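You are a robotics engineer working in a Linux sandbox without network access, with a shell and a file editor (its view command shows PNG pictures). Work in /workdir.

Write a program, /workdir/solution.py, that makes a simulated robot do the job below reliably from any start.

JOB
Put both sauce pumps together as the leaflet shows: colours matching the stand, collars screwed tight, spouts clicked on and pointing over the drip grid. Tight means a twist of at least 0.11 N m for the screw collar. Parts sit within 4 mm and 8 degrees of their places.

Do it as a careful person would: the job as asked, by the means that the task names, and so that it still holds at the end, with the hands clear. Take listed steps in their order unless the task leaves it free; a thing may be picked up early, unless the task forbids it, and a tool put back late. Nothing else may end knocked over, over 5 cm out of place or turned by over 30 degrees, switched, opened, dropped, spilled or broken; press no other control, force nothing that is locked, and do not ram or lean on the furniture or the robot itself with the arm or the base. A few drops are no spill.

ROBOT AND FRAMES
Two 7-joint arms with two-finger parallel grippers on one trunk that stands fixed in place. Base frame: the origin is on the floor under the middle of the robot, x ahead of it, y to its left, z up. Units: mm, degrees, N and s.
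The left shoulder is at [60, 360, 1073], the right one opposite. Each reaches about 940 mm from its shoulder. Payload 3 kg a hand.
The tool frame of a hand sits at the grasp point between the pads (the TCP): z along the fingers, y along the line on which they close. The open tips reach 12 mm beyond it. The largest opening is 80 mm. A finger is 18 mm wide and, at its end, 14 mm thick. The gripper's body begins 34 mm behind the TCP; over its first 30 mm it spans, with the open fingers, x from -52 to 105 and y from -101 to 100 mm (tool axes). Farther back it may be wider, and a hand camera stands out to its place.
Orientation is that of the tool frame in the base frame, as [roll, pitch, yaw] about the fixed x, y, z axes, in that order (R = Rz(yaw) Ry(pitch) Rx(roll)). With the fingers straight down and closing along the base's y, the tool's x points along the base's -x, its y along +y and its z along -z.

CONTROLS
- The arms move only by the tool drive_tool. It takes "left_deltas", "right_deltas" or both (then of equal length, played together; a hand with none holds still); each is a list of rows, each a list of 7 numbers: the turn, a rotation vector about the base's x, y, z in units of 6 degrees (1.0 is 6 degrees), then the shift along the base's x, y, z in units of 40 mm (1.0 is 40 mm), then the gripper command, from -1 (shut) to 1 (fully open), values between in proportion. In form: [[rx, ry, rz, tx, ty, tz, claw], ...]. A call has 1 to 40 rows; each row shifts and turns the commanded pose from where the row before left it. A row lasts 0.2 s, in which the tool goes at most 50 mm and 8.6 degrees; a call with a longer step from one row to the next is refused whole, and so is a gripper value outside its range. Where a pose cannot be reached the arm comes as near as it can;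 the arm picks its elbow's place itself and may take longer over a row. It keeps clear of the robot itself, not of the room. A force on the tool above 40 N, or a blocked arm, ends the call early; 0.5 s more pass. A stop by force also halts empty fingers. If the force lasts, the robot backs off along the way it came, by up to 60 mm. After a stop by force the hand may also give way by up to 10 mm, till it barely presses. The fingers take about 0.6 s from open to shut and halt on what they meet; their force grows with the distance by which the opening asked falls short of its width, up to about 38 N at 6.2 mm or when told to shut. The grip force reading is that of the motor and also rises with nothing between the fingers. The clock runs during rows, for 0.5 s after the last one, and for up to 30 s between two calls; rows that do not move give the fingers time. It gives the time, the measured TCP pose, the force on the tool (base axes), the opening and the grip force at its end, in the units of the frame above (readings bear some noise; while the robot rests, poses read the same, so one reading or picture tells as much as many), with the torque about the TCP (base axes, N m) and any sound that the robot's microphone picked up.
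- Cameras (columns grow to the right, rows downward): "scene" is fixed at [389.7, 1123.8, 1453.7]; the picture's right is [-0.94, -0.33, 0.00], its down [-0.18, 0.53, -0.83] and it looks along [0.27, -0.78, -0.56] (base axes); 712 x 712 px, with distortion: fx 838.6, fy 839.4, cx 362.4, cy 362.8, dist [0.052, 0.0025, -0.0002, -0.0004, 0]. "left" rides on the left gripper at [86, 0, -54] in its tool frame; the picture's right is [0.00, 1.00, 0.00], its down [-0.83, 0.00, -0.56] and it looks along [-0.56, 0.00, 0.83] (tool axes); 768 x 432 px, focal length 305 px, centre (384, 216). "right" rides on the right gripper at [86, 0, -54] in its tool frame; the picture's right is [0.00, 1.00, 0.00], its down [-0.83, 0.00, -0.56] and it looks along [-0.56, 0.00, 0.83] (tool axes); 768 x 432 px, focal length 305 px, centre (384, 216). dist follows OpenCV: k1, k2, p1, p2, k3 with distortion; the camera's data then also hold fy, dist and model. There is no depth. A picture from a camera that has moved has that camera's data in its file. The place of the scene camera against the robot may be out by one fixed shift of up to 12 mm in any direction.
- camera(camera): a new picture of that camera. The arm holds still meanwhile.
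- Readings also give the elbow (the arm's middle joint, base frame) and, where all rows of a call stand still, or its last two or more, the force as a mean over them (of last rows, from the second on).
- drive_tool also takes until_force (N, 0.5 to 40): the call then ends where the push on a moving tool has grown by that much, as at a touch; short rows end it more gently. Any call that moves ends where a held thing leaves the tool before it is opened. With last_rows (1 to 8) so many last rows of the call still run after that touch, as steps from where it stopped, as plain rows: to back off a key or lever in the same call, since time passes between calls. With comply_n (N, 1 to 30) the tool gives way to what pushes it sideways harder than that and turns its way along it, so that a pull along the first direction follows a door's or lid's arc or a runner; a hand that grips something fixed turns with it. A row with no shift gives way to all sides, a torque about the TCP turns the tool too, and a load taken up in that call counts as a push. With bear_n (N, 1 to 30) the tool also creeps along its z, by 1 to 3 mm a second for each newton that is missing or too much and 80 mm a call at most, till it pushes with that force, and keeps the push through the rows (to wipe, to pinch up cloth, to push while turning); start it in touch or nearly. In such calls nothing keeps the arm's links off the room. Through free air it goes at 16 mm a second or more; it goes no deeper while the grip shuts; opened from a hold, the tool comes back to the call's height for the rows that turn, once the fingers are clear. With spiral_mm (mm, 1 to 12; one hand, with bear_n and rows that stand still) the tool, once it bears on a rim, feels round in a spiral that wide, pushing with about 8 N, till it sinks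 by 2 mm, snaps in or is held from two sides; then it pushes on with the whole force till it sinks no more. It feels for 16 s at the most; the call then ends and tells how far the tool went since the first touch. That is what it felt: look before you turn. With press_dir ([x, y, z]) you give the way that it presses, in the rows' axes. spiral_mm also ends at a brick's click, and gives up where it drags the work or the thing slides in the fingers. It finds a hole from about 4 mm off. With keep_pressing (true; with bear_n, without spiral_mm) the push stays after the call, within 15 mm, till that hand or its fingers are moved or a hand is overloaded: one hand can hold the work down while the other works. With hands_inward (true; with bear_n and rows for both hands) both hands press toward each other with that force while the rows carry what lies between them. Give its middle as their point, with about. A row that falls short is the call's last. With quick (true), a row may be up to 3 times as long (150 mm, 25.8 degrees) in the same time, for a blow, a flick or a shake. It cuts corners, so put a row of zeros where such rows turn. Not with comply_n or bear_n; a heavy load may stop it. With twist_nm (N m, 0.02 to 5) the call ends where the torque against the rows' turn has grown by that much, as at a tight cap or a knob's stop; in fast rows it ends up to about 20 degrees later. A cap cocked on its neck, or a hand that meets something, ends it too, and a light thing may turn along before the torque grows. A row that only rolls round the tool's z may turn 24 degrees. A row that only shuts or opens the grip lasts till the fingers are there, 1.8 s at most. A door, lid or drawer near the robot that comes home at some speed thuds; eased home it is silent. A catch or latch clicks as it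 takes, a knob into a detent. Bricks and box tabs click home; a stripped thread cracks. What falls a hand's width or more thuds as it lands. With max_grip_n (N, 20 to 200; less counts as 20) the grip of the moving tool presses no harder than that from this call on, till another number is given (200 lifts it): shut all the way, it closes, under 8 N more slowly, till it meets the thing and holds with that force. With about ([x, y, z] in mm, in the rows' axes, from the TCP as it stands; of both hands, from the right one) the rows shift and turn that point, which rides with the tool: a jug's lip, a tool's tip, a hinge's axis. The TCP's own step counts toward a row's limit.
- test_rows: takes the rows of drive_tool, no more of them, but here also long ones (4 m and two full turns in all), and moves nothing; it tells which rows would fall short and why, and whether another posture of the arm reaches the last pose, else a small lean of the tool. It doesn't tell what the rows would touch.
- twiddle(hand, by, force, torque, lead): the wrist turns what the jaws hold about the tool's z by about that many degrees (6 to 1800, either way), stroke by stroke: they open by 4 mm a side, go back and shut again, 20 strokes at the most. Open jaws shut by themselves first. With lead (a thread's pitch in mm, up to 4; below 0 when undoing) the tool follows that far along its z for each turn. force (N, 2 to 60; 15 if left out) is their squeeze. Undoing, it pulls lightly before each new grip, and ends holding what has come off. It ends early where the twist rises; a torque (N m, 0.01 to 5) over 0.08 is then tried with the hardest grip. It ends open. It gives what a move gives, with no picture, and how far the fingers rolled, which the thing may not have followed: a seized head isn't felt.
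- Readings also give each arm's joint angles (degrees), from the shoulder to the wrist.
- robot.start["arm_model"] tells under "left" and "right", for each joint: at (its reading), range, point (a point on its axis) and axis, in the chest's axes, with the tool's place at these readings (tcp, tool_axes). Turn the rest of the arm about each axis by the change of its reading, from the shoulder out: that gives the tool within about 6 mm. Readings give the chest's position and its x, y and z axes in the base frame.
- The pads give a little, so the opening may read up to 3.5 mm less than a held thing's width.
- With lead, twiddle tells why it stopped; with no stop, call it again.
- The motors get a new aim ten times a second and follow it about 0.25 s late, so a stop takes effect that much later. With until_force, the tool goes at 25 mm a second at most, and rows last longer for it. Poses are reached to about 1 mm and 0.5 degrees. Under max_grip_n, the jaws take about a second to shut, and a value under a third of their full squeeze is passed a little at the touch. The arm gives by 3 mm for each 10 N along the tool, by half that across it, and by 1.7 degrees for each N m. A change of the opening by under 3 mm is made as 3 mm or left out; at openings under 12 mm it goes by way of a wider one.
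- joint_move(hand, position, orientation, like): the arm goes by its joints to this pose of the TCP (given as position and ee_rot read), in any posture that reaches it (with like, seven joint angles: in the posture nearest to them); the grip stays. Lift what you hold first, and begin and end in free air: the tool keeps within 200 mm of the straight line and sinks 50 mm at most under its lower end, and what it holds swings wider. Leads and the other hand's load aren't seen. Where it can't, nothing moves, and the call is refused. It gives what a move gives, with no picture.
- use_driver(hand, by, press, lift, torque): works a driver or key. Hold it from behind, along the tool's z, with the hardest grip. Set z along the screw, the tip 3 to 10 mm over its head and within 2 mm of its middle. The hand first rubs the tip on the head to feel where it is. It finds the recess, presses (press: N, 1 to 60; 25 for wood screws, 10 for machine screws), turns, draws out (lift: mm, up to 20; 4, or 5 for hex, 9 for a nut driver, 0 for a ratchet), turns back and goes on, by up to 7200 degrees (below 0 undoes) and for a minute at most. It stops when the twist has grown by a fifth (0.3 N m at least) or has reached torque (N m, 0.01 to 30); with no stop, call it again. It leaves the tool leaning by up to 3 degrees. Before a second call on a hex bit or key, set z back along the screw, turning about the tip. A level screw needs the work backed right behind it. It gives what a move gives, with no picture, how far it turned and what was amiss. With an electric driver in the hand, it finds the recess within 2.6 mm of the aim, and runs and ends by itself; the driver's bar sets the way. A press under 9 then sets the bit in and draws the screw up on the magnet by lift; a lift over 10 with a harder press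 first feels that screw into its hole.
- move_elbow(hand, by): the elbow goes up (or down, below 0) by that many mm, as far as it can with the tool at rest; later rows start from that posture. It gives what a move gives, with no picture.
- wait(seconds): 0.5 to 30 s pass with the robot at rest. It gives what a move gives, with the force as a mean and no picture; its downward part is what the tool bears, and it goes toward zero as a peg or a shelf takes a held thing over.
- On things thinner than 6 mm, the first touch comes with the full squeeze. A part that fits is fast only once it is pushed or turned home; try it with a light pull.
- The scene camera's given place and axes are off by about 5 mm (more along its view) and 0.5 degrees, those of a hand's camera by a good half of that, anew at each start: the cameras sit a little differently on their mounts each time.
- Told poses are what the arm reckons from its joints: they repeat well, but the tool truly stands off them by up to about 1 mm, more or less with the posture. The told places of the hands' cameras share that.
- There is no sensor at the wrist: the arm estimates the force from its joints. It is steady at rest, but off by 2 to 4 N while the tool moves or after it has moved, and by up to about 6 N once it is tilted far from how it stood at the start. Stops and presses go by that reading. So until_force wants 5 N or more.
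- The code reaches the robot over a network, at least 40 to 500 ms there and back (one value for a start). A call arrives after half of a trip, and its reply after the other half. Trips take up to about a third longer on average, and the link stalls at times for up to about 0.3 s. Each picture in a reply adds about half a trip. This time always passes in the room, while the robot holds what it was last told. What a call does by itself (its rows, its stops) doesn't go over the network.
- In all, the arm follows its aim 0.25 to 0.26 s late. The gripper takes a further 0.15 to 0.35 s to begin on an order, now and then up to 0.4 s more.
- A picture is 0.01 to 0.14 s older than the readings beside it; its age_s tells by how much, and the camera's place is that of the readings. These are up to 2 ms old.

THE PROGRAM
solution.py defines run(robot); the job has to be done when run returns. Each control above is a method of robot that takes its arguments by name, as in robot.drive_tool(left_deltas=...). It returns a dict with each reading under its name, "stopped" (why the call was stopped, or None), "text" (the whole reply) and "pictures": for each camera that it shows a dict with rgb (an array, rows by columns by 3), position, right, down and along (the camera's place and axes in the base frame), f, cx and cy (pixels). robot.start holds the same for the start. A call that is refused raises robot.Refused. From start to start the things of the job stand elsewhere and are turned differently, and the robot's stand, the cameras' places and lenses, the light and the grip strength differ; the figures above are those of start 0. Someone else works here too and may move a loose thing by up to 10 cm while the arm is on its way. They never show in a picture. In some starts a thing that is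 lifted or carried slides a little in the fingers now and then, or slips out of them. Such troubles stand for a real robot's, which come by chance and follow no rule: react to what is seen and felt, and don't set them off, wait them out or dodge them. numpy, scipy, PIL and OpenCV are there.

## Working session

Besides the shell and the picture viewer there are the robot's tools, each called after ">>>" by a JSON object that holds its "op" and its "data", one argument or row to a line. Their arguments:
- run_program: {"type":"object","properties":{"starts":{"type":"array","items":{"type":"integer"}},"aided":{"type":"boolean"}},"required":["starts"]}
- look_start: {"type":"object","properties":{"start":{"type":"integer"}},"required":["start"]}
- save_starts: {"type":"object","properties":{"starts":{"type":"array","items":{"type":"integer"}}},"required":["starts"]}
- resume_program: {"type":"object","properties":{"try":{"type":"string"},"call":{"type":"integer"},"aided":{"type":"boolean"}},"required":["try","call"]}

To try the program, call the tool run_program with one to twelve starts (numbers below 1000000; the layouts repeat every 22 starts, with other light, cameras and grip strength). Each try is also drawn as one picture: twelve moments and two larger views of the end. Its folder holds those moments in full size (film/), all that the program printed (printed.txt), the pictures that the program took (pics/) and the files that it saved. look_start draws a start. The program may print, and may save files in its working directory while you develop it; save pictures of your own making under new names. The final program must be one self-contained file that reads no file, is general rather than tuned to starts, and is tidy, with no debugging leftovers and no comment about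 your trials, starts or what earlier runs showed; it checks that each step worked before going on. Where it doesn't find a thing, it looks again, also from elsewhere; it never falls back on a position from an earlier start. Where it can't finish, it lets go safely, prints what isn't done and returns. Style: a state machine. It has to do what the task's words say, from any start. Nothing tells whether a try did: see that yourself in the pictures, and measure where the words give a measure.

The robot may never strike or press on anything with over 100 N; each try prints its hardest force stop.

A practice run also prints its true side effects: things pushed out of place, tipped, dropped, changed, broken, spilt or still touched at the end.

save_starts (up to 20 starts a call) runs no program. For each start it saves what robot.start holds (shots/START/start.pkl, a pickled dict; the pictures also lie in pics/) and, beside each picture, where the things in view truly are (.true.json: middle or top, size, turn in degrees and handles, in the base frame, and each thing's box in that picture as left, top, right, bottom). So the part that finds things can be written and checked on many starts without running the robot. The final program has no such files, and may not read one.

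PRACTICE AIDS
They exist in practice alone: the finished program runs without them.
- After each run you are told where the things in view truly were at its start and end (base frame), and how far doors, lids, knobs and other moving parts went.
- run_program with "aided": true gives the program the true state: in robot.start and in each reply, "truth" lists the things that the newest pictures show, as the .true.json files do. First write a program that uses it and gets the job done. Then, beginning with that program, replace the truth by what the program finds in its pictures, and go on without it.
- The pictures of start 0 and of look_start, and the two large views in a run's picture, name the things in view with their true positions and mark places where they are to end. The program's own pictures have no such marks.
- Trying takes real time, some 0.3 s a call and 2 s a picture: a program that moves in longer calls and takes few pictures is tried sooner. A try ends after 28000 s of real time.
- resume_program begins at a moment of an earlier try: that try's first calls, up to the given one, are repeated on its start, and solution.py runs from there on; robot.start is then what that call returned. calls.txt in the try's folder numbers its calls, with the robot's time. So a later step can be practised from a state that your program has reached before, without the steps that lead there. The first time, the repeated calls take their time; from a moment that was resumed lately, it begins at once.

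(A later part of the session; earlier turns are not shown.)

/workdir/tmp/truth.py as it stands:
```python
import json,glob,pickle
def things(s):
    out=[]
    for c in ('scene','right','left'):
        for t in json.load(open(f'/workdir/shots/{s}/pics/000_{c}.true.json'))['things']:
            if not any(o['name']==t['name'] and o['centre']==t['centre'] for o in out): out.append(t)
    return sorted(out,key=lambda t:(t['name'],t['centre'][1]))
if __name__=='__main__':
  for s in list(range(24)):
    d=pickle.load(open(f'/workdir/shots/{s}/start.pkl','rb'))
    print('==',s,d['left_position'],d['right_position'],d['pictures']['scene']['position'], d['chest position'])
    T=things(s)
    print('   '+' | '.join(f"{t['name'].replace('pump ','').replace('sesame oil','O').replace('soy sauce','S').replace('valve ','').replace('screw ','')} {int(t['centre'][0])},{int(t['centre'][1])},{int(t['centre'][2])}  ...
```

```bash
cd /workdir; cat > tmp/k.py <<'E'
import pickle,numpy as np,cv2
d=pickle.load(open('shots/0/start.pkl','rb'))
m=d['arm_model']['right']
P=np.array(m['point']);A=np.array(m['axis'])
print(np.linalg.norm(P[2]-P[1]),np.linalg.norm(P[3]-P[2]),np.linalg.norm(P[4]-P[3]),np.linalg.norm(P[3]-P[1]),P[6]-P[5],np.array(m['tcp'])-P[6])
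def back(p,uv,z):
    K=np.array([[p['f'],0,p['cx']],[0,p.get('fy',p['f']),p['cy']],[0,0,1]])
    n=cv2.undistortPoints(np.array([[uv]],float),K,p.get('dist',np.zeros(5)))[0,0]
    r=n[0]*p['right']+n[1]*p['down']+p['along']
    return p['position']+r*(z-p['position'][2])/r[2]
p=d['pictures']['scene']
for uv in [(133,418),(238,277),(8,400),(551,234),(372,712),(188,183)]: print(back(p,uv,740))
for s in range(0,24,3):
    d=pickle.load(open(f'shots/{s}/start.pkl','rb'))
    print(s,[(c,p['f'],p['cx'],p['cy'],p['rgb'].shape,p.get('dist')) for c,p in d['pictures'].items()])
E
python3 tmp/k.py
```

```text
316.00082278373895 82.44446615752932 392.72960163450887 326.5908296324316 [  68.7   55.1 -107. ] [   0.1    0.  -100. ]
[994.79840989 355.93999937 740.        ]
[1042.19153038  -64.5225475   740.        ]
[1183.41120748  377.16881512  740.        ]
[ 540.12687802 -428.66702325  740.        ]
[538.27266108 672.02402994 740.        ]
[1342.48585403 -425.24471781  740.        ]
0 [('scene', 838.6, 362.4, 362.8, (712, 712, 3), array([ 0.052 ,  0.0025, -0.0002, -0.0004,  0.    ])), ('right', 305.0, 384.0, 216.0, (432, 768, 3), None), ('left', 305.0, 384.0, 216.0, (432, 768, 3), None)]
3 [('scene', 765.5, 362.4, 362.8, (712, 712, 3), array([ 0.052 ,  0.0025, -0.0002, -0.0004,  0.    ])), ('right', 305.0, 384.0, 216.0, (432, 768, 3), None), ('left', 305.0, 384.0, 216.0, (432, 768, 3), None)]
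6 [('scene', 773.1, 362.4, 362.8, (712, 712, 3), array([ 0.052 ,  0.0025, -0.0002, -0.0004,  0.    ])), ('right', 305.0, 384.0, 216.0, (432, 768, 3), None), ('left', 305.0, 384.0, 216.0, (432, 768, 3), None)]
9 [('scene', 658.9, 362.4, 362.8, (712, 712, 3), array([ 0.052 ,  0.0025, -0.0002, -0.0004,  0.    ])), ('right', 305.0, 384.0, 216.0, (432, 768, 3), None), ('left', 305.0, 384.0, 216.0, (432, 768, 3), None)]
12 [('scene', 951.4, 362.4, 362.8, (712, 712, 3), array([ 0.052 ,  0.0025, -0.0002, -0.0004,  0.    ])), ('right', 305.0, 384.0, 216.0, (432, 768, 3), None), ('left', 305.0, 384.0, 216.0, (432, 768, 3), None)]
15 [('scene', 765.7, 362.4, 362.8, (712, 712, 3), array([ 0.052 ,  0.0025, -0.0002, -0.0004,  0.    ])), ('right', 305.0, 384.0, 216.0, (432, 768, 3), None), ('left', 305.0, 384.0, 216.0, (432, 768, 3), None)]
18 [('scene', 599.6, 362.4, 362.8, (712, 712, 3), array([ 0.052 ,  0.0025, -0.0002, -0.0004,  0.    ])), ('right', 305.0, 384.0, 216.0, (432, 768, 3), None), ('left', 305.0, 384.0, 216.0, (432, 768, 3), None)]
21 [('scene', 850.6, 362.4, 362.8, (712, 712, 3), array([ 0.052 ,  0.0025, -0.0002, -0.0004,  0.    ])), ('right', 305.0, 384.0, 216.0, (432, 768, 3), None), ('left', 305.0, 384.0, 216.0, (432, 768, 3), None)]
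```

```bash
cd /workdir; cat > devlib.py <<'E'
import numpy as np, pickle, os, time
from scipy.spatial.transform import Rotation as Rot
def Rz(a): return Rot.from_euler('z',a,degrees=True).as_matrix()
def Ry(a): return Rot.from_euler('y',a,degrees=True).as_matrix()
def Rx(a): return Rot.from_euler('x',a,degrees=True).as_matrix()
DOWN=np.diag([-1.,1,-1])
def tool(az,tilt,spin):
    """fingers lean toward azimuth az by tilt; spin 0: camera on the near side"""
    return Rz(az)@Ry(-tilt)@Rz(spin)@DOWN
class Dev:
    def __init__(s,robot):
        s.r=robot; s.last=robot.start; s.grip={'left':1.,'right':1.}; s.shots=[]
    def pose(s,h):
        return np.array(s.last[h+'_position'],float),Rot.from_euler('xyz',s.last[h+'_ee_rot'],degrees=True).as_matrix()
    def rows(s,h,p,R,step=40,ang=7,grip=None):
        p0,R0=s.pose(h); d=np.array(p,float)-p0; rv=Rot.from_matrix(R@R0.T).as_rotvec(degrees=True)
        n=int(max(1,np.ceil(np.linalg.norm(d)/step),np.ceil(np.linalg.norm(rv)/ang)))
        if grip is not None: s.grip[h]=grip
        return [list(rv/n/6)+list(d/n/40)+[s.grip[h]] for _ in range(n)]
    def go(s,h,p,R,step=40,ang=7,grip=None,**k):
        rows=s.rows(h,p,R,step,ang,grip)
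        for i in range(0,len(rows),40):
            s.last=s.r.drive_tool(**{h+'_deltas':rows[i:i+40]},**k)
            if s.last['stopped']: print('STOP',s.last['stopped']);break
        p1,R1=s.pose(h)
        print('go',h,np.round(p,1),'err',np.round(p1-p,1),round(np.degrees(Rot.from_matrix(R1@R.T).magnitude()),2),'q',s.last[h+'_joint angles'],'F',s.last[h+'_contact_force'],'gap',s.last[h+'_finger_gap'],'t',s.last['clock'])
        return s.last
    def jm(s,h,p,R,like=None):
        k={} if like is None else {'like':list(like)}
        try:
            s.last=s.r.joint_move(hand=h,position=[float(x) for x in p],orientation=[float(x) for x in Rot.from_matrix(R).as_euler('xyz',degrees=True)],**k)
        except s.r.Refused as e:
            print('refused',h,p,e); return None
        p1,R1=s.pose(h)
        print('jm',h,np.round(p,1),'err',np.round(p1-p,1),round(np.degrees(Rot.from_matrix(R1@R.T).magnitude()),2),'q',s.last[h+'_joint angles'],'t',s.last['clock'],s.last['stopped'])
        return s.last
    def pic(s,c,tag=''):
        r=s.r.camera(camera=c)
        s.shots.append(dict(cam=c,tag=tag,pic=r['pictures'][c],reply={k:v for k,v in r.items() if k!='pictures'}))
        return r
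    def save(s,name='shots.pkl'):
        pickle.dump(s.shots,open(name,'wb'))
E
cat > tmp/e1.py <<'E'
def run(robot):
    print(os.getcwd(),os.listdir('.'))
    d=Dev(robot); t0=time.time()
    r=d.go('left',[600,400,1050],DOWN); print(r['text']); print(list(r['pictures']))
    r=d.pic('left'); print(r['text']); print(list(r.keys()))
    d.go('left',[850,250,1030],tool(0,15,0)); d.pic('left','leaf')
    d.go('left',[900,250,1000],tool(0,20,0)); d.pic('left','leaf')
    d.go('left',[880,100,1000],tool(0,20,0)); d.pic('left','leaf')
    d.go('left',[880,100,900],tool(0,20,0)); d.pic('left','leaf')
    d.go('left',[880,230,900],tool(0,20,0)); d.pic('left','leaf')
    d.go('left',[680,210,920],DOWN); d.pic('left','stand')
    d.go('left',[660,210,850],DOWN); d.pic('left','stand')
    d.go('left',[680,210,880],tool(0,0,90)); d.pic('left','stand')
    d.go('left',[700,210,880],tool(0,0,170)); d.pic('left','stand')
    d.pic('scene')
    print(d.last['text'])
    d.save()
    print(time.time()-t0)
E
cat devlib.py tmp/e1.py > solution.py
```

```text
(no output)
```

>>> {"op": "run_program", "data": {
  "starts": [0],
  "aided": true
}}

```text
start 0: the program ran to its end; ended at 29 s after 21 calls; force stops 0; side effects: none; picture: runs/003_start0/film.png
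truly, at the start (base frame, mm): pump stand middle [677.0, 211.0, 765.0], turned 101.0 degrees; sesame oil jar middle [821.0, 635.0, 793.0], turned 16.0 degrees; pump barrel middle [946.0, 378.0, 793.0], turned -170.0 degrees; valve ball middle [736.0, 669.0, 755.0], turned -139.0 degrees; pump spring middle [613.0, 457.0, 765.0], turned -151.0 degrees; pump plunger middle [691.0, 356.0, 771.0], turned 12.0 degrees; soy sauce jar middle [805.0, -214.0, 793.0], turned 118.0 degrees; pump barrel middle [834.0, 16.0, 767.0], turned -149.0 degrees; valve ball middle [686.0, -29.0, 755.0], turned -99.0 degrees; pump spring middle [693.0, -74.0, 765.0], turned -87.0 degrees; pump plunger middle [715.0, -145.0, 779.0], turned -141.0 degrees; screw collar middle [669.0, 421.0, 757.0], turned 70.0 degrees; sesame oil spout middle [725.0, 564.0, 759.0], turned -44.0 degrees; screw collar middle [690.0, 34.0, 757.0], turned -37.0 degrees; soy sauce spout middle [673.0, -241.0, 759.0], turned 4.0 degrees; pump rack middle [751.0, -85.0, 782.0], turned -95.0 degrees
truly, at the end (base frame, mm): pump stand middle [677.0, 211.0, 765.0], turned 101.0 degrees; sesame oil jar middle [821.0, 635.0, 793.0], turned 16.0 degrees; pump barrel middle [946.0, 378.0, 793.0], turned -170.0 degrees; valve ball middle [736.0, 669.0, 755.0], turned -139.0 degrees; pump spring middle [613.0, 457.0, 765.0], turned -151.0 degrees; pump plunger middle [691.0, 356.0, 771.0], turned 12.0 degrees; soy sauce jar middle [805.0, -214.0, 793.0], turned 118.0 degrees; pump barrel middle [834.0, 16.0, 767.0], turned -149.0 degrees; valve ball middle [686.0, -29.0, 755.0], turned -99.0 degrees; pump spring middle [693.0, -74.0, 765.0], turned -87.0 degrees; pump plunger middle [715.0, -145.0, 779.0], turned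 -141.0 degrees; screw collar middle [669.0, 421.0, 757.0], turned 70.0 degrees; sesame oil spout middle [725.0, 564.0, 759.0], turned -44.0 degrees; screw collar middle [690.0, 34.0, 757.0], turned -37.0 degrees; soy sauce spout middle [673.0, -241.0, 759.0], turned 4.0 degrees; pump rack middle [751.0, -85.0, 782.0], turned -95.0 degrees
t_moment: [0.12, 0.02, -0.06]
right_finger_gap: 80.0
right_finger_force: 0.1
right_joint angles: [33.8, -0.1, 4.9, 119.8, 0.0, 60.4, 38.7]
right_elbow: [124.1, -309.0, 1388.9]
left joints allow a turn about the tool's z of: [200.0, -120.0]
chest position: [-0.0, 0.0, 1073.1]
chest axes: [[1.0, 0.0, 0.0], [0.0, 1.0, 0.0], [0.0, 0.0, 1.0]]
[]
taken
['stopped', 'text', 'taken', 'truth', 'pictures']
go left [ 850  250 1030] err [ 0.  -0.3  0. ] 0.32 q [-10.9, 45.1, 30.2, 66.8, -27.1, 59.6, 20.1] F [-2.0, -0.4, 0.8] gap 80.0 t 6.8
go left [ 900  250 1000] err [-0.9  1.   1.8] 0.39 q [-6.1, 56.0, 27.1, 52.6, -29.5, 56.5, 18.2] F [-0.2, 0.3, 2.4] gap 80.0 t 8.5
go left [ 880  100 1000] err [ 1.4 -1.7 -2.7] 0.14 q [11.0, 65.5, 23.3, 34.0, -30.2, 64.8, 26.3] F [-0.6, 0.3, 2.2] gap 80.0 t 11.6
go left [880 100 900] err [-1.   0.8  0.4] 0.4 q [7.2, 67.5, 25.1, 45.6, -35.1, 52.8, 31.2] F [-1.2, -0.3, 2.2] gap 80.0 t 13.7
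go left [880 230 900] err [ 0.8 -1.1  0.8] 0.14 q [-6.2, 58.0, 25.2, 64.0, -33.3, 44.3, 24.9] F [-0.7, -0.1, 1.5] gap 80.0 t 16.5
go left [680 210 920] err [-0.5  0.4  0. ] 0.33 q [-18.8, 30.3, 35.7, 106.3, -22.1, 50.4, 27.4] F [0.9, 0.3, 1.2] gap 80.0 t 19.1
go left [660 210 850] err [-0.2  0.4  0.5] 0.3 q [-17.6, 34.9, 33.2, 110.8, -27.8, 42.6, 31.8] F [0.1, -0.4, 0.9] gap 80.0 t 21.5
go left [680 210 880] err [0.7 0.9 0.5] 0.17 q [-2.3, 30.4, 17.0, 107.0, -12.3, 44.5, 111.5] F [0.7, -0.6, -0.3] gap 80.0 t 25.4
go left [700 210 880] err [-10.6  -0.4   0.7] 44.0 q [51.1, 39.5, -42.6, 103.4, 34.1, 50.8, 118.6] F [-0.3, 0.0, 0.7] gap 80.0 t 27.8
clock: 27.8
left_position: [689.4, 209.6, 880.7]
left_ee_rot: [179.7, -0.2, -54.0]
left_contact_force: [-0.3, 0.0, 0.7]
left_moment: [-0.1, -0.04, -0.05]
left_finger_gap: 80.0
left_finger_force: 0.0
left_joint angles: [51.1, 39.5, -42.6, 103.4, 34.1, 50.8, 118.6]
left_elbow: [259.1, 201.9, 1278.1]
left hand out of reach, approached as far as the arm can: row 6 (row 6: the arm would meet the other arm; short by 1.0 mm and 4.0 degrees)
right_position: [484.8, -20.1, 1063.9]
right_ee_rot: [180.0, 0.0, 180.0]
right_contact_force: [1.2, -0.3, -0.1]
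right_moment: [0.1, 0.15, -0.03]
right_finger_gap: 80.0
right_finger_force: 0.0
right_joint angles: [33.8, -0.2, 4.9, 119.8, 0.0, 60.4, 38.7]
right_elbow: [124.1, -309.0, 1388.9]
left joints allow a turn about the tool's z of: [360.0, 0.0]
chest position: [-0.0, -0.1, 1073.1]
chest axes: [[1.0, -0.0001, 0.0], [0.0001, 1.0, 0.0001], [0.0, -0.0001, 1.0]]
23.544888257980347
```

```bash
cd /workdir; ls -R runs; cat runs/003_start0/printed.txt | head -70; cat runs/003_start0/calls.txt | cut -c1-200
```

```text
runs:
003_start0

runs/003_start0:
calls.txt
film
film.png
pics
printed.txt
shots.pkl
solution.py

runs/003_start0/film:
00_0s.png
01_7s.png
02_7s.png
03_12s.png
04_12s.png
05_19s.png
06_19s.png
07_25s.png
08_25s.png
09_29s.png
10_29s.png
11_29s.png

runs/003_start0/pics:
000_left.json
000_left.png
000_right.json
000_right.png
000_scene.json
000_scene.png
002_left.json
002_left.png
005_left.json
005_left.png
007_left.json
007_left.png
009_left.json
009_left.png
012_left.json
012_left.png
014_left.json
014_left.png
017_left.json
017_left.png
019_left.json
019_left.png
022_left.json
022_left.png
024_left.json
024_left.png
025_scene.json
025_scene.png
/workdir/runs/003_start0 ['.link', 'solution.py', 'printed.txt', 'pics']
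go left [ 600  400 1050] err [-0.5  0.2 -0.4] 0.1 q [-39.5, 0.1, 35.2, 121.7, -0.1, 58.2, -4.1] F [-0.7, 0.3, 1.5] gap 80.0 t 3.9
clock: 3.9
left_position: [599.5, 400.2, 1049.6]
left_ee_rot: [180.0, 0.0, -179.9]
left_contact_force: [-0.7, 0.3, 1.5]
left_moment: [-0.05, -0.26, -0.01]
left_finger_gap: 80.0
left_finger_force: 0.1
left_joint angles: [-39.5, 0.1, 35.2, 121.7, -0.1, 58.2, -4.1]
left_elbow: [142.9, 366.9, 1389.1]
right_position: [484.9, -19.5, 1064.0]
right_ee_rot: [180.0, 0.0, 180.0]
right_contact_force: [0.6, -0.5, 0.2]
right_moment: [0.12, 0.02, -0.06]
right_finger_gap: 80.0
right_finger_force: 0.1
right_joint angles: [33.8, -0.1, 4.9, 119.8, 0.0, 60.4, 38.7]
right_elbow: [124.1, -309.0, 1388.9]
left joints allow a turn about the tool's z of: [200.0, -120.0]
chest position: [-0.0, 0.0, 1073.1]
chest axes: [[1.0, 0.0, 0.0], [0.0, 1.0, 0.0], [0.0, 0.0, 1.0]]
[]
taken
['stopped', 'text', 'taken', 'truth', 'pictures']
go left [ 850  250 1030] err [ 0.  -0.3  0. ] 0.32 q [-10.9, 45.1, 30.2, 66.8, -27.1, 59.6, 20.1] F [-2.0, -0.4, 0.8] gap 80.0 t 6.8
go left [ 900  250 1000] err [-0.9  1.   1.8] 0.39 q [-6.1, 56.0, 27.1, 52.6, -29.5, 56.5, 18.2] F [-0.2, 0.3, 2.4] gap 80.0 t 8.5
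go left [ 880  100 1000] err [ 1.4 -1.7 -2.7] 0.14 q [11.0, 65.5, 23.3, 34.0, -30.2, 64.8, 26.3] F [-0.6, 0.3, 2.2] gap 80.0 t 11.6
go left [880 100 900] err [-1.   0.8  0.4] 0.4 q [7.2, 67.5, 25.1, 45.6, -35.1, 52.8, 31.2] F [-1.2, -0.3, 2.2] gap 80.0 t 13.7
go left [880 230 900] err [ 0.8 -1.1  0.8] 0.14 q [-6.2, 58.0, 25.2, 64.0, -33.3, 44.3, 24.9] F [-0.7, -0.1, 1.5] gap 80.0 t 16.5
go left [680 210 920] err [-0.5  0.4  0. ] 0.33 q [-18.8, 30.3, 35.7, 106.3, -22.1, 50.4, 27.4] F [0.9, 0.3, 1.2] gap 80.0 t 19.1
go left [660 210 850] err [-0.2  0.4  0.5] 0.3 q [-17.6, 34.9, 33.2, 110.8, -27.8, 42.6, 31.8] F [0.1, -0.4, 0.9] gap 80.0 t 21.5
go left [680 210 880] err [0.7 0.9 0.5] 0.17 q [-2.3, 30.4, 17.0, 107.0, -12.3, 44.5, 111.5] F [0.7, -0.6, -0.3] gap 80.0 t 25.4
go left [700 210 880] err [-10.6  -0.4   0.7] 44.0 q [51.1, 39.5, -42.6, 103.4, 34.1, 50.8, 118.6] F [-0.3, 0.0, 0.7] gap 80.0 t 27.8
clock: 27.8
left_position: [689.4, 209.6, 880.7]
left_ee_rot: [179.7, -0.2, -54.0]
left_contact_force: [-0.3, 0.0, 0.7]
left_moment: [-0.1, -0.04, -0.05]
left_finger_gap: 80.0
left_finger_force: 0.0
left_joint angles: [51.1, 39.5, -42.6, 103.4, 34.1, 50.8, 118.6]
left_elbow: [259.1, 201.9, 1278.1]
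left hand out of reach, approached as far as the arm can: row 6 (row 6: the arm would meet the other arm; short by 1.0 mm and 4.0 degrees)
right_position: [484.8, -20.1, 1063.9]
right_ee_rot: [180.0, 0.0, 180.0]
right_contact_force: [1.2, -0.3, -0.1]
right_moment: [0.1, 0.15, -0.03]
right_finger_gap: 80.0
right_finger_force: 0.0
right_joint angles: [33.8, -0.2, 4.9, 119.8, 0.0, 60.4, 38.7]
right_elbow: [124.1, -309.0, 1388.9]
left joints allow a turn about the tool's z of: [360.0, 0.0]
chest position: [-0.0, -0.1, 1073.1]
chest axes: [[1.0, -0.0001, 0.0], [0.0001, 1.0, 0.0001], [0.0, -0.0001, 1.0]]
23.544888257980347
1 3.9 s drive_tool
2 4.2 s camera
3 6.8 s drive_tool
4 7.2 s camera
5 8.5 s drive_tool
6 8.8 s camera
7 11.6 s drive_tool
8 11.9 s camera
9 13.7 s drive_tool
10 14.0 s camera
11 16.5 s drive_tool
12 16.8 s camera
13 19.1 s drive_tool
14 19.4 s camera
15 21.5 s drive_tool
16 21.8 s camera
17 25.4 s drive_tool
18 25.7 s camera
19 27.8 s drive_tool
20 28.1 s camera
21 28.6 s camera
```

```bash
cd /workdir; cat > tmp/mont.py <<'E'
import sys
from PIL import Image,ImageDraw
def mont(files,out,cols=2,scale=1.0):
    ims=[Image.open(f).convert('RGB') for f in files]
    ims=[i.resize((int(i.width*scale),int(i.height*scale)),Image.LANCZOS) for i in ims]
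    w=max(i.width for i in ims);h=max(i.height for i in ims)
    rows=(len(ims)+cols-1)//cols
    M=Image.new('RGB',(w*cols,h*rows))
    for k,i in enumerate(ims):
        ImageDraw.Draw(i).text((3,3),files[k].split('/')[-1],fill=(255,255,0))
        M.paste(i,((k%cols)*w,(k//cols)*h))
    M.save(out)
if __name__=='__main__':
    mont(sys.argv[4:],sys.argv[1],int(sys.argv[2]),float(sys.argv[3]))
E
cd runs/003_start0/pics; python3 ../../../tmp/mont.py /workdir/tmp/a.png 2 1 002_left.png 005_left.png 007_left.png 012_left.png 017_left.png 019_left.png 022_left.png 024_left.png
```

```text
(no output)
```

View /workdir/tmp/a.png

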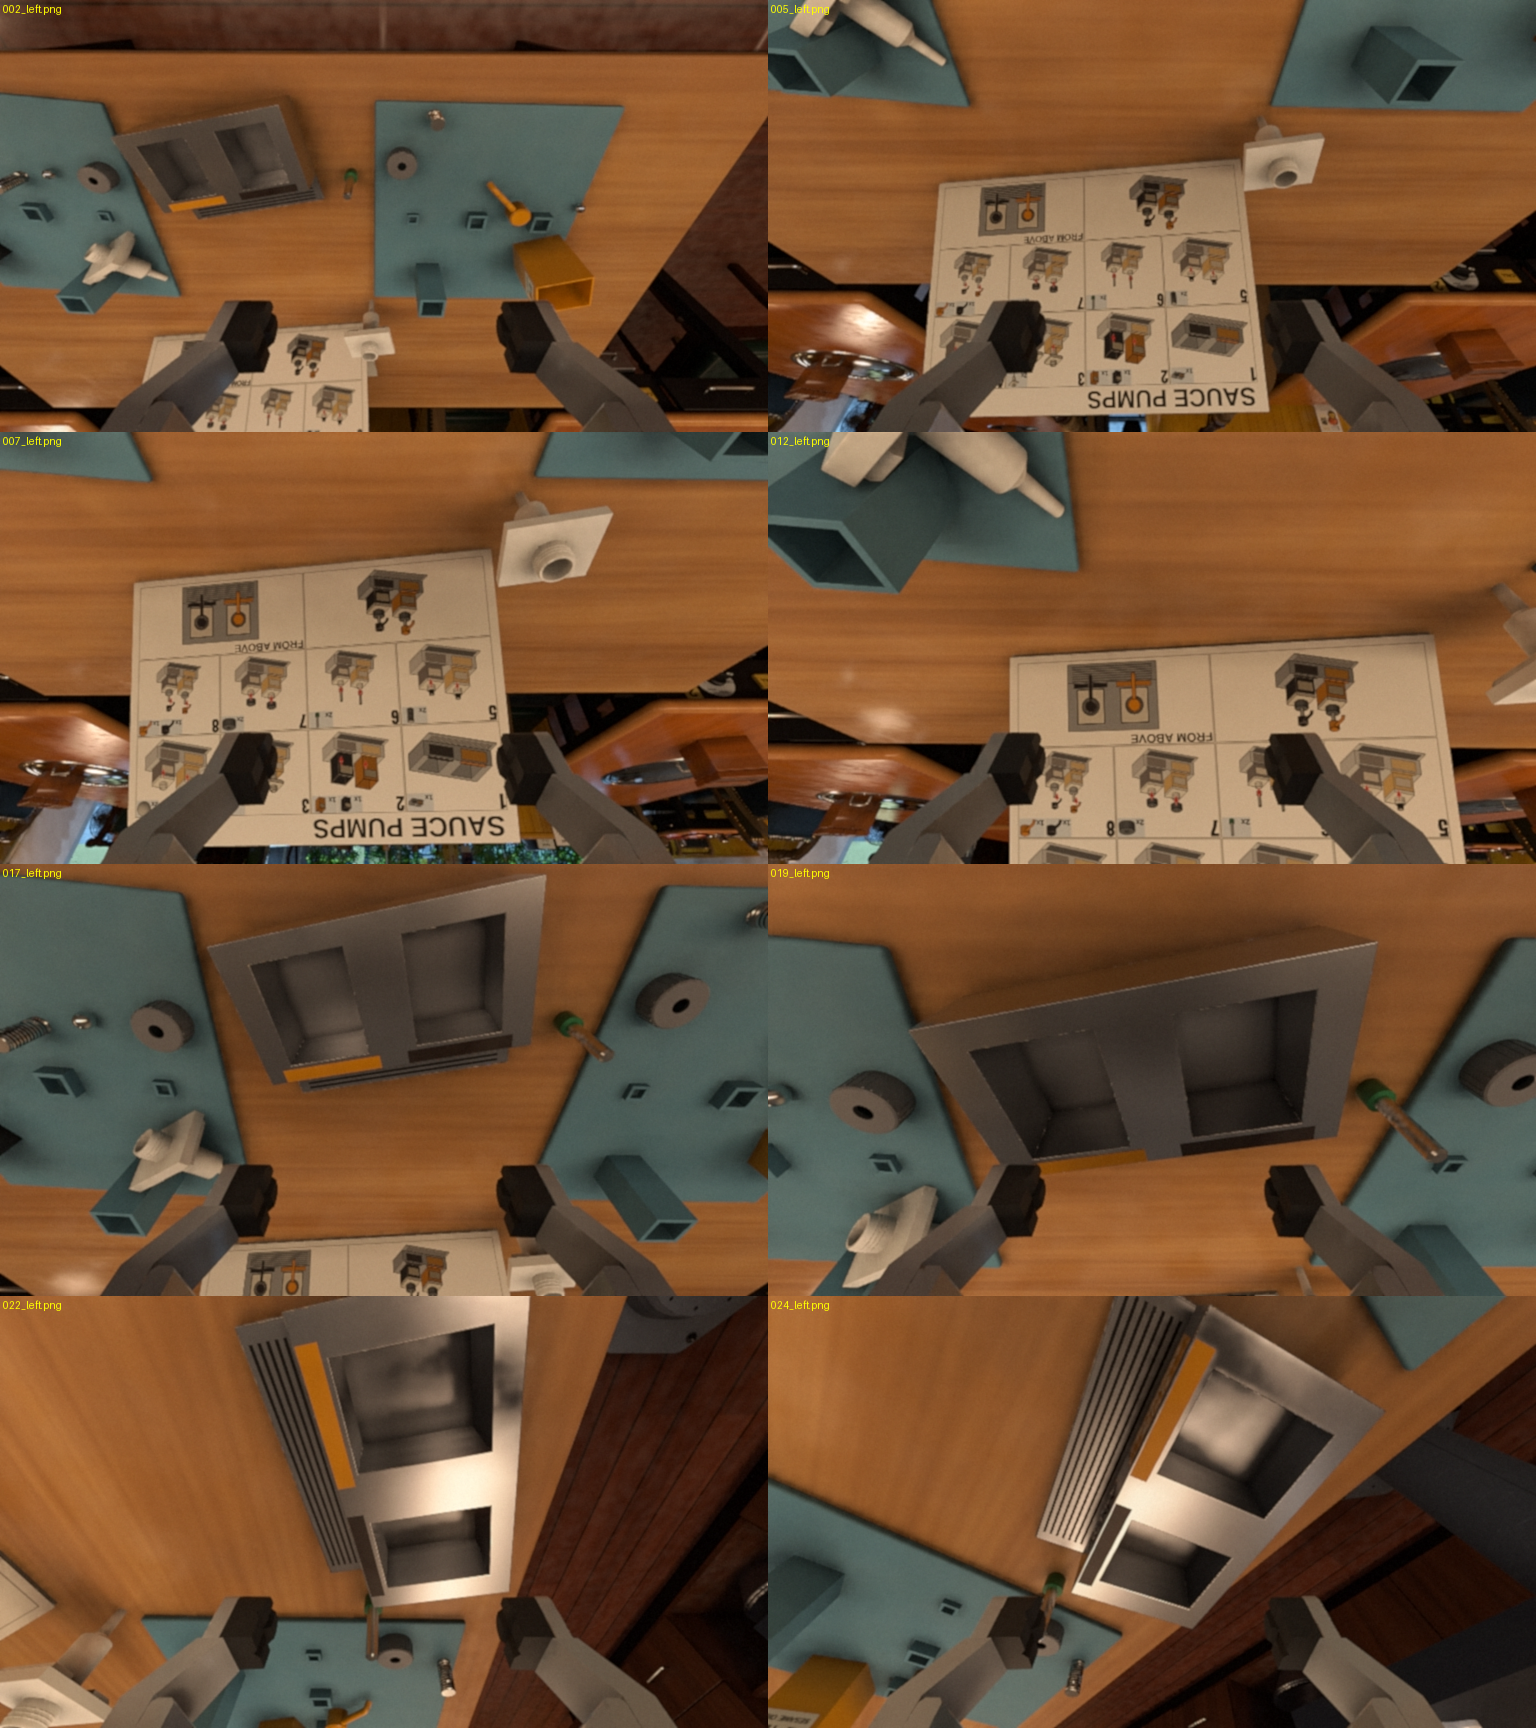

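View /workdir/runs/003_start0/film.png

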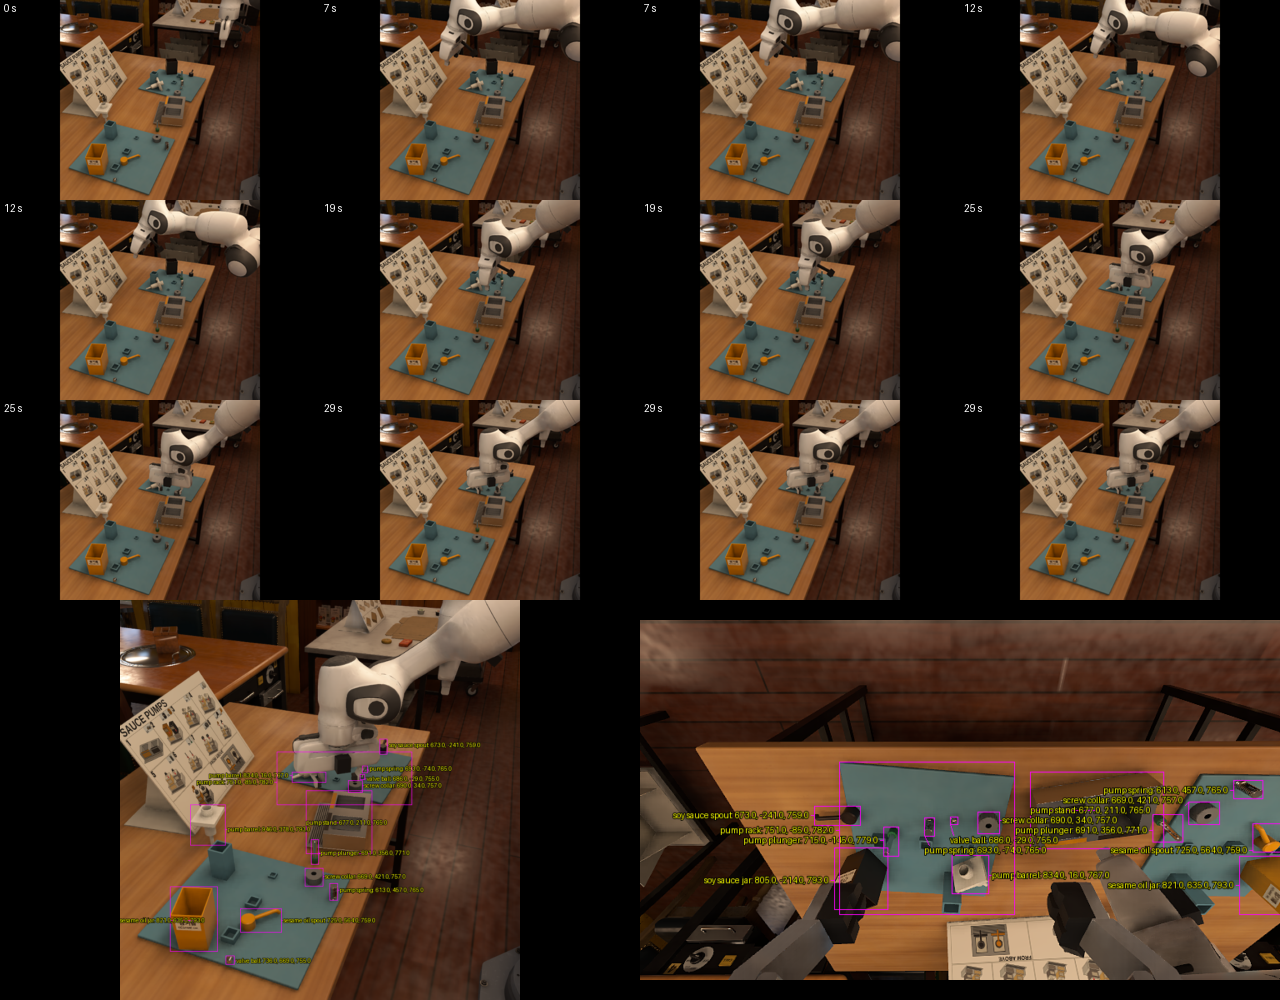

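```bash
cd /workdir; python3 -c "
from PIL import Image
a=Image.open('runs/003_start0/pics/012_left.png').crop((230,190,710,432)).rotate(180).resize((1440,726),Image.LANCZOS)
b=Image.open('runs/003_start0/pics/007_left.png').crop((110,110,530,420)).rotate(180).resize((1260,930),Image.LANCZOS)
M=Image.new('RGB',(1440,1656));M.paste(b,(0,0));M.paste(a,(0,930));M.save('tmp/a.png')
Image.open('shots/6/pics/000_scene.png').crop((385,20,705,375)).resize((1280,1420),Image.LANCZOS).save('tmp/b.png')
"
```

```text
(no output)
```

View /workdir/tmp/a.png

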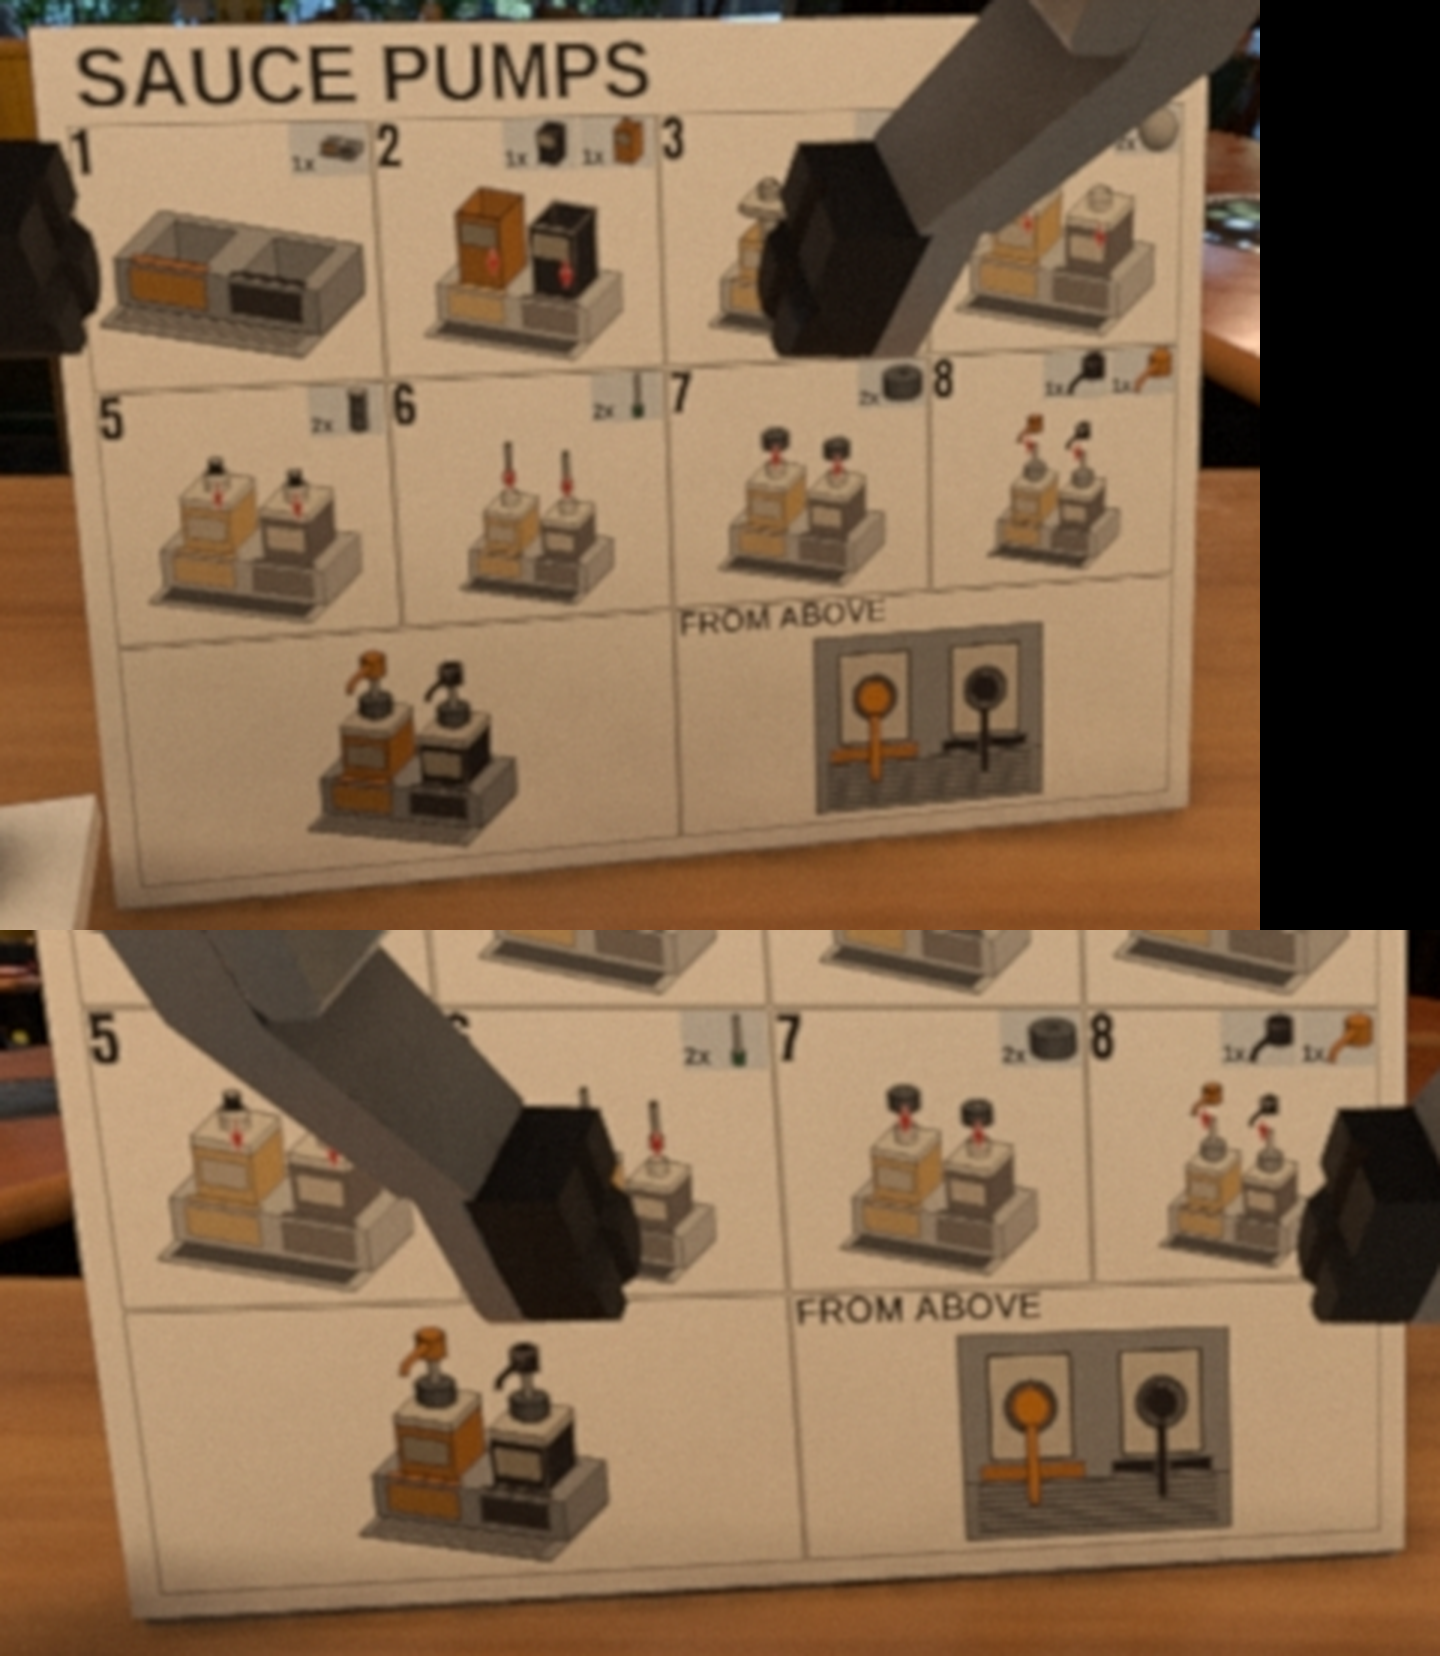

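```bash
cd /workdir
cat > tmp/e2.py <<'E'
def look(d,h,target,dist,az,pitch,tag):
    """camera looks at target from dist, line of sight leaning by pitch toward az"""
    R=Rz(az)@Ry(-(pitch-34.17))@DOWN
    along=R@np.array([-0.5616,0,0.8274]); cam=np.array(target)-dist*along
    p=cam-R@np.array([86,0,-54.])
    return p,R
def run(robot):
    d=Dev(robot); t0=time.time()
    d.go('right',[400,-450,1064],DOWN)
    d.go('left',[600,500,1000],DOWN); d.pic('left','over')
    for sp in (60,100,30,-40,-100,-160,-100,-40):
        d.go('left',[720,480,930],tool(0,0,sp)); d.pic('left','cal')
    d.go('left',[700,520,900],DOWN)
    for g in (0.5,0,-0.5,-1,1):
        d.last=robot.drive_tool(left_deltas=[[0,0,0,0,0,0,g]]*4); print(d.last['left_finger_gap']); d.pic('left','fing')
    # close-ups
    def cu(p,R,tag):
        q,_=d.pose('left')
        d.go('left',[q[0],q[1],max(q[2],900)],d.pose('left')[1]); d.go('left',[p[0],p[1],max(p[2],900)],R); d.go('left',p,R); d.pic('left',tag)
    cu([613,457,800],tool(0,0,0),'spring')
    cu([600,457,775],tool(0,15,0),'spring')
    cu([680,421,790],tool(0,0,-60),'collar')
    cu([700,356,815],tool(0,0,-10),'plunger')
    cu([725,564,795],tool(0,0,-44),'spout')
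    cu([725,564,795],tool(0,0,46),'spout')
    cu([730,669,790],tool(0,0,16),'ball')
    cu([821,635,880],tool(16,10,0),'jar')
    cu([821,635,880],tool(16,10,0)@Rz(90),'jar')
    cu([900,378,900],tool(0,25,0),'barrel')
    cu([930,378,890],tool(0,35,-180),'barrel')
    d.go('left',[750,400,1000],tool(0,10,-180))
    d.pic('left','over')
    d.save()
    print(time.time()-t0)
E
python3 - <<'E'
import re
s=open('/workdir/tmp/e2.py').read()
s=s.replace("cu([930,378,890],tool(0,35,-180),'barrel')","d.go('left',[800,378,980],tool(0,25,-90)); d.go('left',[800,378,980],tool(0,25,-179)); cu([930,378,890],tool(0,35,-179),'barrel')")
open('/workdir/tmp/e2.py','w').write(s)
E
cat devlib.py tmp/e2.py > solution.py; python3 -c "
import importlib
for m in ['torch','sklearn','skimage','numba','matplotlib','mujoco','trimesh']:
    try: importlib.import_module(m); print(m,'ok')
    except Exception as e: print(m,'no')"
```

```text
torch no
sklearn no
skimage no
numba no
matplotlib no
mujoco ok
trimesh no
```

>>> {"op": "run_program", "data": {
  "starts": [0],
  "aided": true
}}

```text
start 0: the program ran to its end; ended at 120 s after 78 calls; force stops 1, the hardest at 94 N; side effects: none; picture: runs/004_start0/film.png
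truly, at the start (base frame, mm): pump stand middle [677.0, 211.0, 765.0], turned 101.0 degrees; sesame oil jar middle [821.0, 635.0, 793.0], turned 16.0 degrees; pump barrel middle [946.0, 378.0, 793.0], turned -170.0 degrees; valve ball middle [736.0, 669.0, 755.0], turned -139.0 degrees; pump spring middle [613.0, 457.0, 765.0], turned -151.0 degrees; pump plunger middle [691.0, 356.0, 771.0], turned 12.0 degrees; soy sauce jar middle [805.0, -214.0, 793.0], turned 118.0 degrees; pump barrel middle [834.0, 16.0, 767.0], turned -149.0 degrees; valve ball middle [686.0, -29.0, 755.0], turned -99.0 degrees; pump spring middle [693.0, -74.0, 765.0], turned -87.0 degrees; pump plunger middle [715.0, -145.0, 779.0], turned -141.0 degrees; screw collar middle [669.0, 421.0, 757.0], turned 70.0 degrees; sesame oil spout middle [725.0, 564.0, 759.0], turned -44.0 degrees; screw collar middle [690.0, 34.0, 757.0], turned -37.0 degrees; soy sauce spout middle [673.0, -241.0, 759.0], turned 4.0 degrees; pump rack middle [751.0, -85.0, 782.0], turned -95.0 degrees
truly, at the end (base frame, mm): pump stand middle [677.0, 211.0, 765.0], turned 101.0 degrees; sesame oil jar middle [821.0, 635.0, 793.0], turned 16.0 degrees; pump barrel middle [946.0, 378.0, 793.0], turned -170.0 degrees; valve ball middle [736.0, 669.0, 755.0], turned -139.0 degrees; pump spring middle [613.0, 457.0, 765.0], turned -151.0 degrees; pump plunger middle [691.0, 356.0, 771.0], turned 12.0 degrees; soy sauce jar middle [805.0, -214.0, 793.0], turned 118.0 degrees; pump barrel middle [834.0, 16.0, 767.0], turned -149.0 degrees; valve ball middle [686.0, -29.0, 755.0], turned -99.0 degrees; pump spring middle [693.0, -74.0, 765.0], turned -87.0 degrees; pump plunger middle [715.0, -145.0, 779.0], turned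 -141.0 degrees; screw collar middle [669.0, 421.0, 757.0], turned 70.0 degrees; sesame oil spout middle [725.0, 564.0, 759.0], turned -44.0 degrees; screw collar middle [690.0, 34.0, 757.0], turned -37.0 degrees; soy sauce spout middle [673.0, -241.0, 759.0], turned 4.0 degrees; pump rack middle [764.0, 530.0, 782.0], turned -91.0 degrees
1  0.8] 0.3 q [-28.9, 48.0, 14.0, 90.2, -15.3, 43.5, 37.7] F [-1.5, 0.9, 1.8] gap 79.6 t 83.6
go left [725.9 563.9 900. ] err [-0.6  0.2 -0.6] 0.17 q [-29.9, 37.5, 15.5, 91.5, -12.0, 52.5, 35.8] F [-0.5, 1.8, -0.4] gap 79.6 t 85.5
go left [730 669 900] err [-0.3 -0.3 -0.6] 0.54 q [-39.4, 46.6, 20.3, 76.9, -16.6, 59.7, -1.0] F [-0.8, -1.1, 1.7] gap 79.6 t 87.3
go left [730 669 790] err [-0.3  0.2 -0.2] 0.41 q [-37.0, 56.3, 16.7, 76.1, -18.5, 50.0, 0.7] F [-1.1, 0.8, 0.6] gap 79.6 t 88.8
go left [729.7 669.2 900. ] err [0.3 0.4 0.4] 0.0 q [-39.2, 46.2, 19.9, 77.4, -16.9, 59.0, 0.0] F [0.0, 0.9, 0.1] gap 79.6 t 90.7
go left [821 635 900] err [-0.2  0.8  0.7] 0.14 q [-31.2, 56.8, 18.8, 60.7, -17.9, 55.1, 3.2] F [-0.8, 0.0, 0.4] gap 79.6 t 92.1
go left [821 635 880] err [ 0.1 -1.2  0.1] 0.22 q [-31.0, 58.1, 18.4, 61.6, -18.1, 52.6, 3.5] F [-1.0, -0.6, 0.5] gap 79.6 t 93.2
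go left [821.1 633.8 900. ] err [ 0.1  0.8 -1.3] 0.1 q [-31.1, 56.5, 18.6, 61.6, -17.6, 54.2, 3.3] F [-0.9, -0.1, 0.9] gap 79.6 t 94.6
go left [821 635 900] err [ 0.2 -0.7  0.4] 0.35 q [-38.3, 60.1, 32.3, 59.8, -31.8, 57.9, -81.8] F [-0.8, -0.8, 0.5] gap 79.6 t 98.0
go left [821 635 880] err [ 0.2 -0.4  0.7] 0.4 q [-38.3, 61.6, 31.8, 60.1, -31.8, 55.8, -81.6] F [-1.2, 0.1, 1.4] gap 79.6 t 99.0
go left [821.2 634.6 900. ] err [-0.3 -0.2 -0.8] 0.1 q [-38.5, 60.0, 32.2, 60.2, -31.2, 57.3, -81.8] F [-0.5, 1.2, 1.5] gap 79.6 t 100.6
go left [900 378 900] err [ 0.5 -0.2  1.1] 0.22 q [-13.8, 56.5, 18.7, 67.1, -23.0, 34.4, 9.9] F [-1.5, -0.5, 1.2] gap 79.6 t 103.7
go left [900 378 900] err [ 0.   0.2 -0.2] 0.14 q [-13.9, 56.5, 18.7, 67.3, -23.0, 34.2, 9.8] F [-1.2, -0.2, 1.4] gap 79.6 t 104.7
go left [800 378 980] err [-0.7  0.6 -0.2] 0.25 q [-36.8, 36.0, 39.9, 98.8, -38.8, 31.4, -67.8] F [-1.1, -0.4, 0.6] gap 79.6 t 108.5
go left [800 378 980] err [1.2 1.2 0.1] 0.3 q [-46.7, 43.6, 53.8, 96.7, -53.3, 37.9, -150.1] F [-1.2, 0.1, 0.9] gap 79.6 t 111.9
go left [801.2 379.2 980.1] err [-0.1 -0.2  0.1] 0.21 q [-46.6, 43.6, 53.8, 96.7, -53.3, 37.9, -149.9] F [-1.4, -0.3, 1.0] gap 79.6 t 112.9
go left [930 378 900] err [-0.6  0.4  0.7] 0.43 q [-26.1, 68.8, 42.5, 60.2, -59.4, 32.5, -154.3] F [-0.2, 0.0, 1.9] gap 79.6 t 115.3
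go left [930 378 890] err [ 0.4 -0.4 -0.8] 0.25 q [-25.6, 70.2, 42.1, 59.2, -59.3, 31.6, -154.3] F [-0.5, 0.8, 2.3] gap 79.6 t 117.0
go left [ 750  400 1000] err [-0.8 -0.5  0.4] 0.52 q [-53.4, 40.5, 61.4, 97.7, -42.9, 56.0, -159.0] F [-1.1, -0.3, 2.3] gap 79.6 t 119.6
100.17138195037842
```

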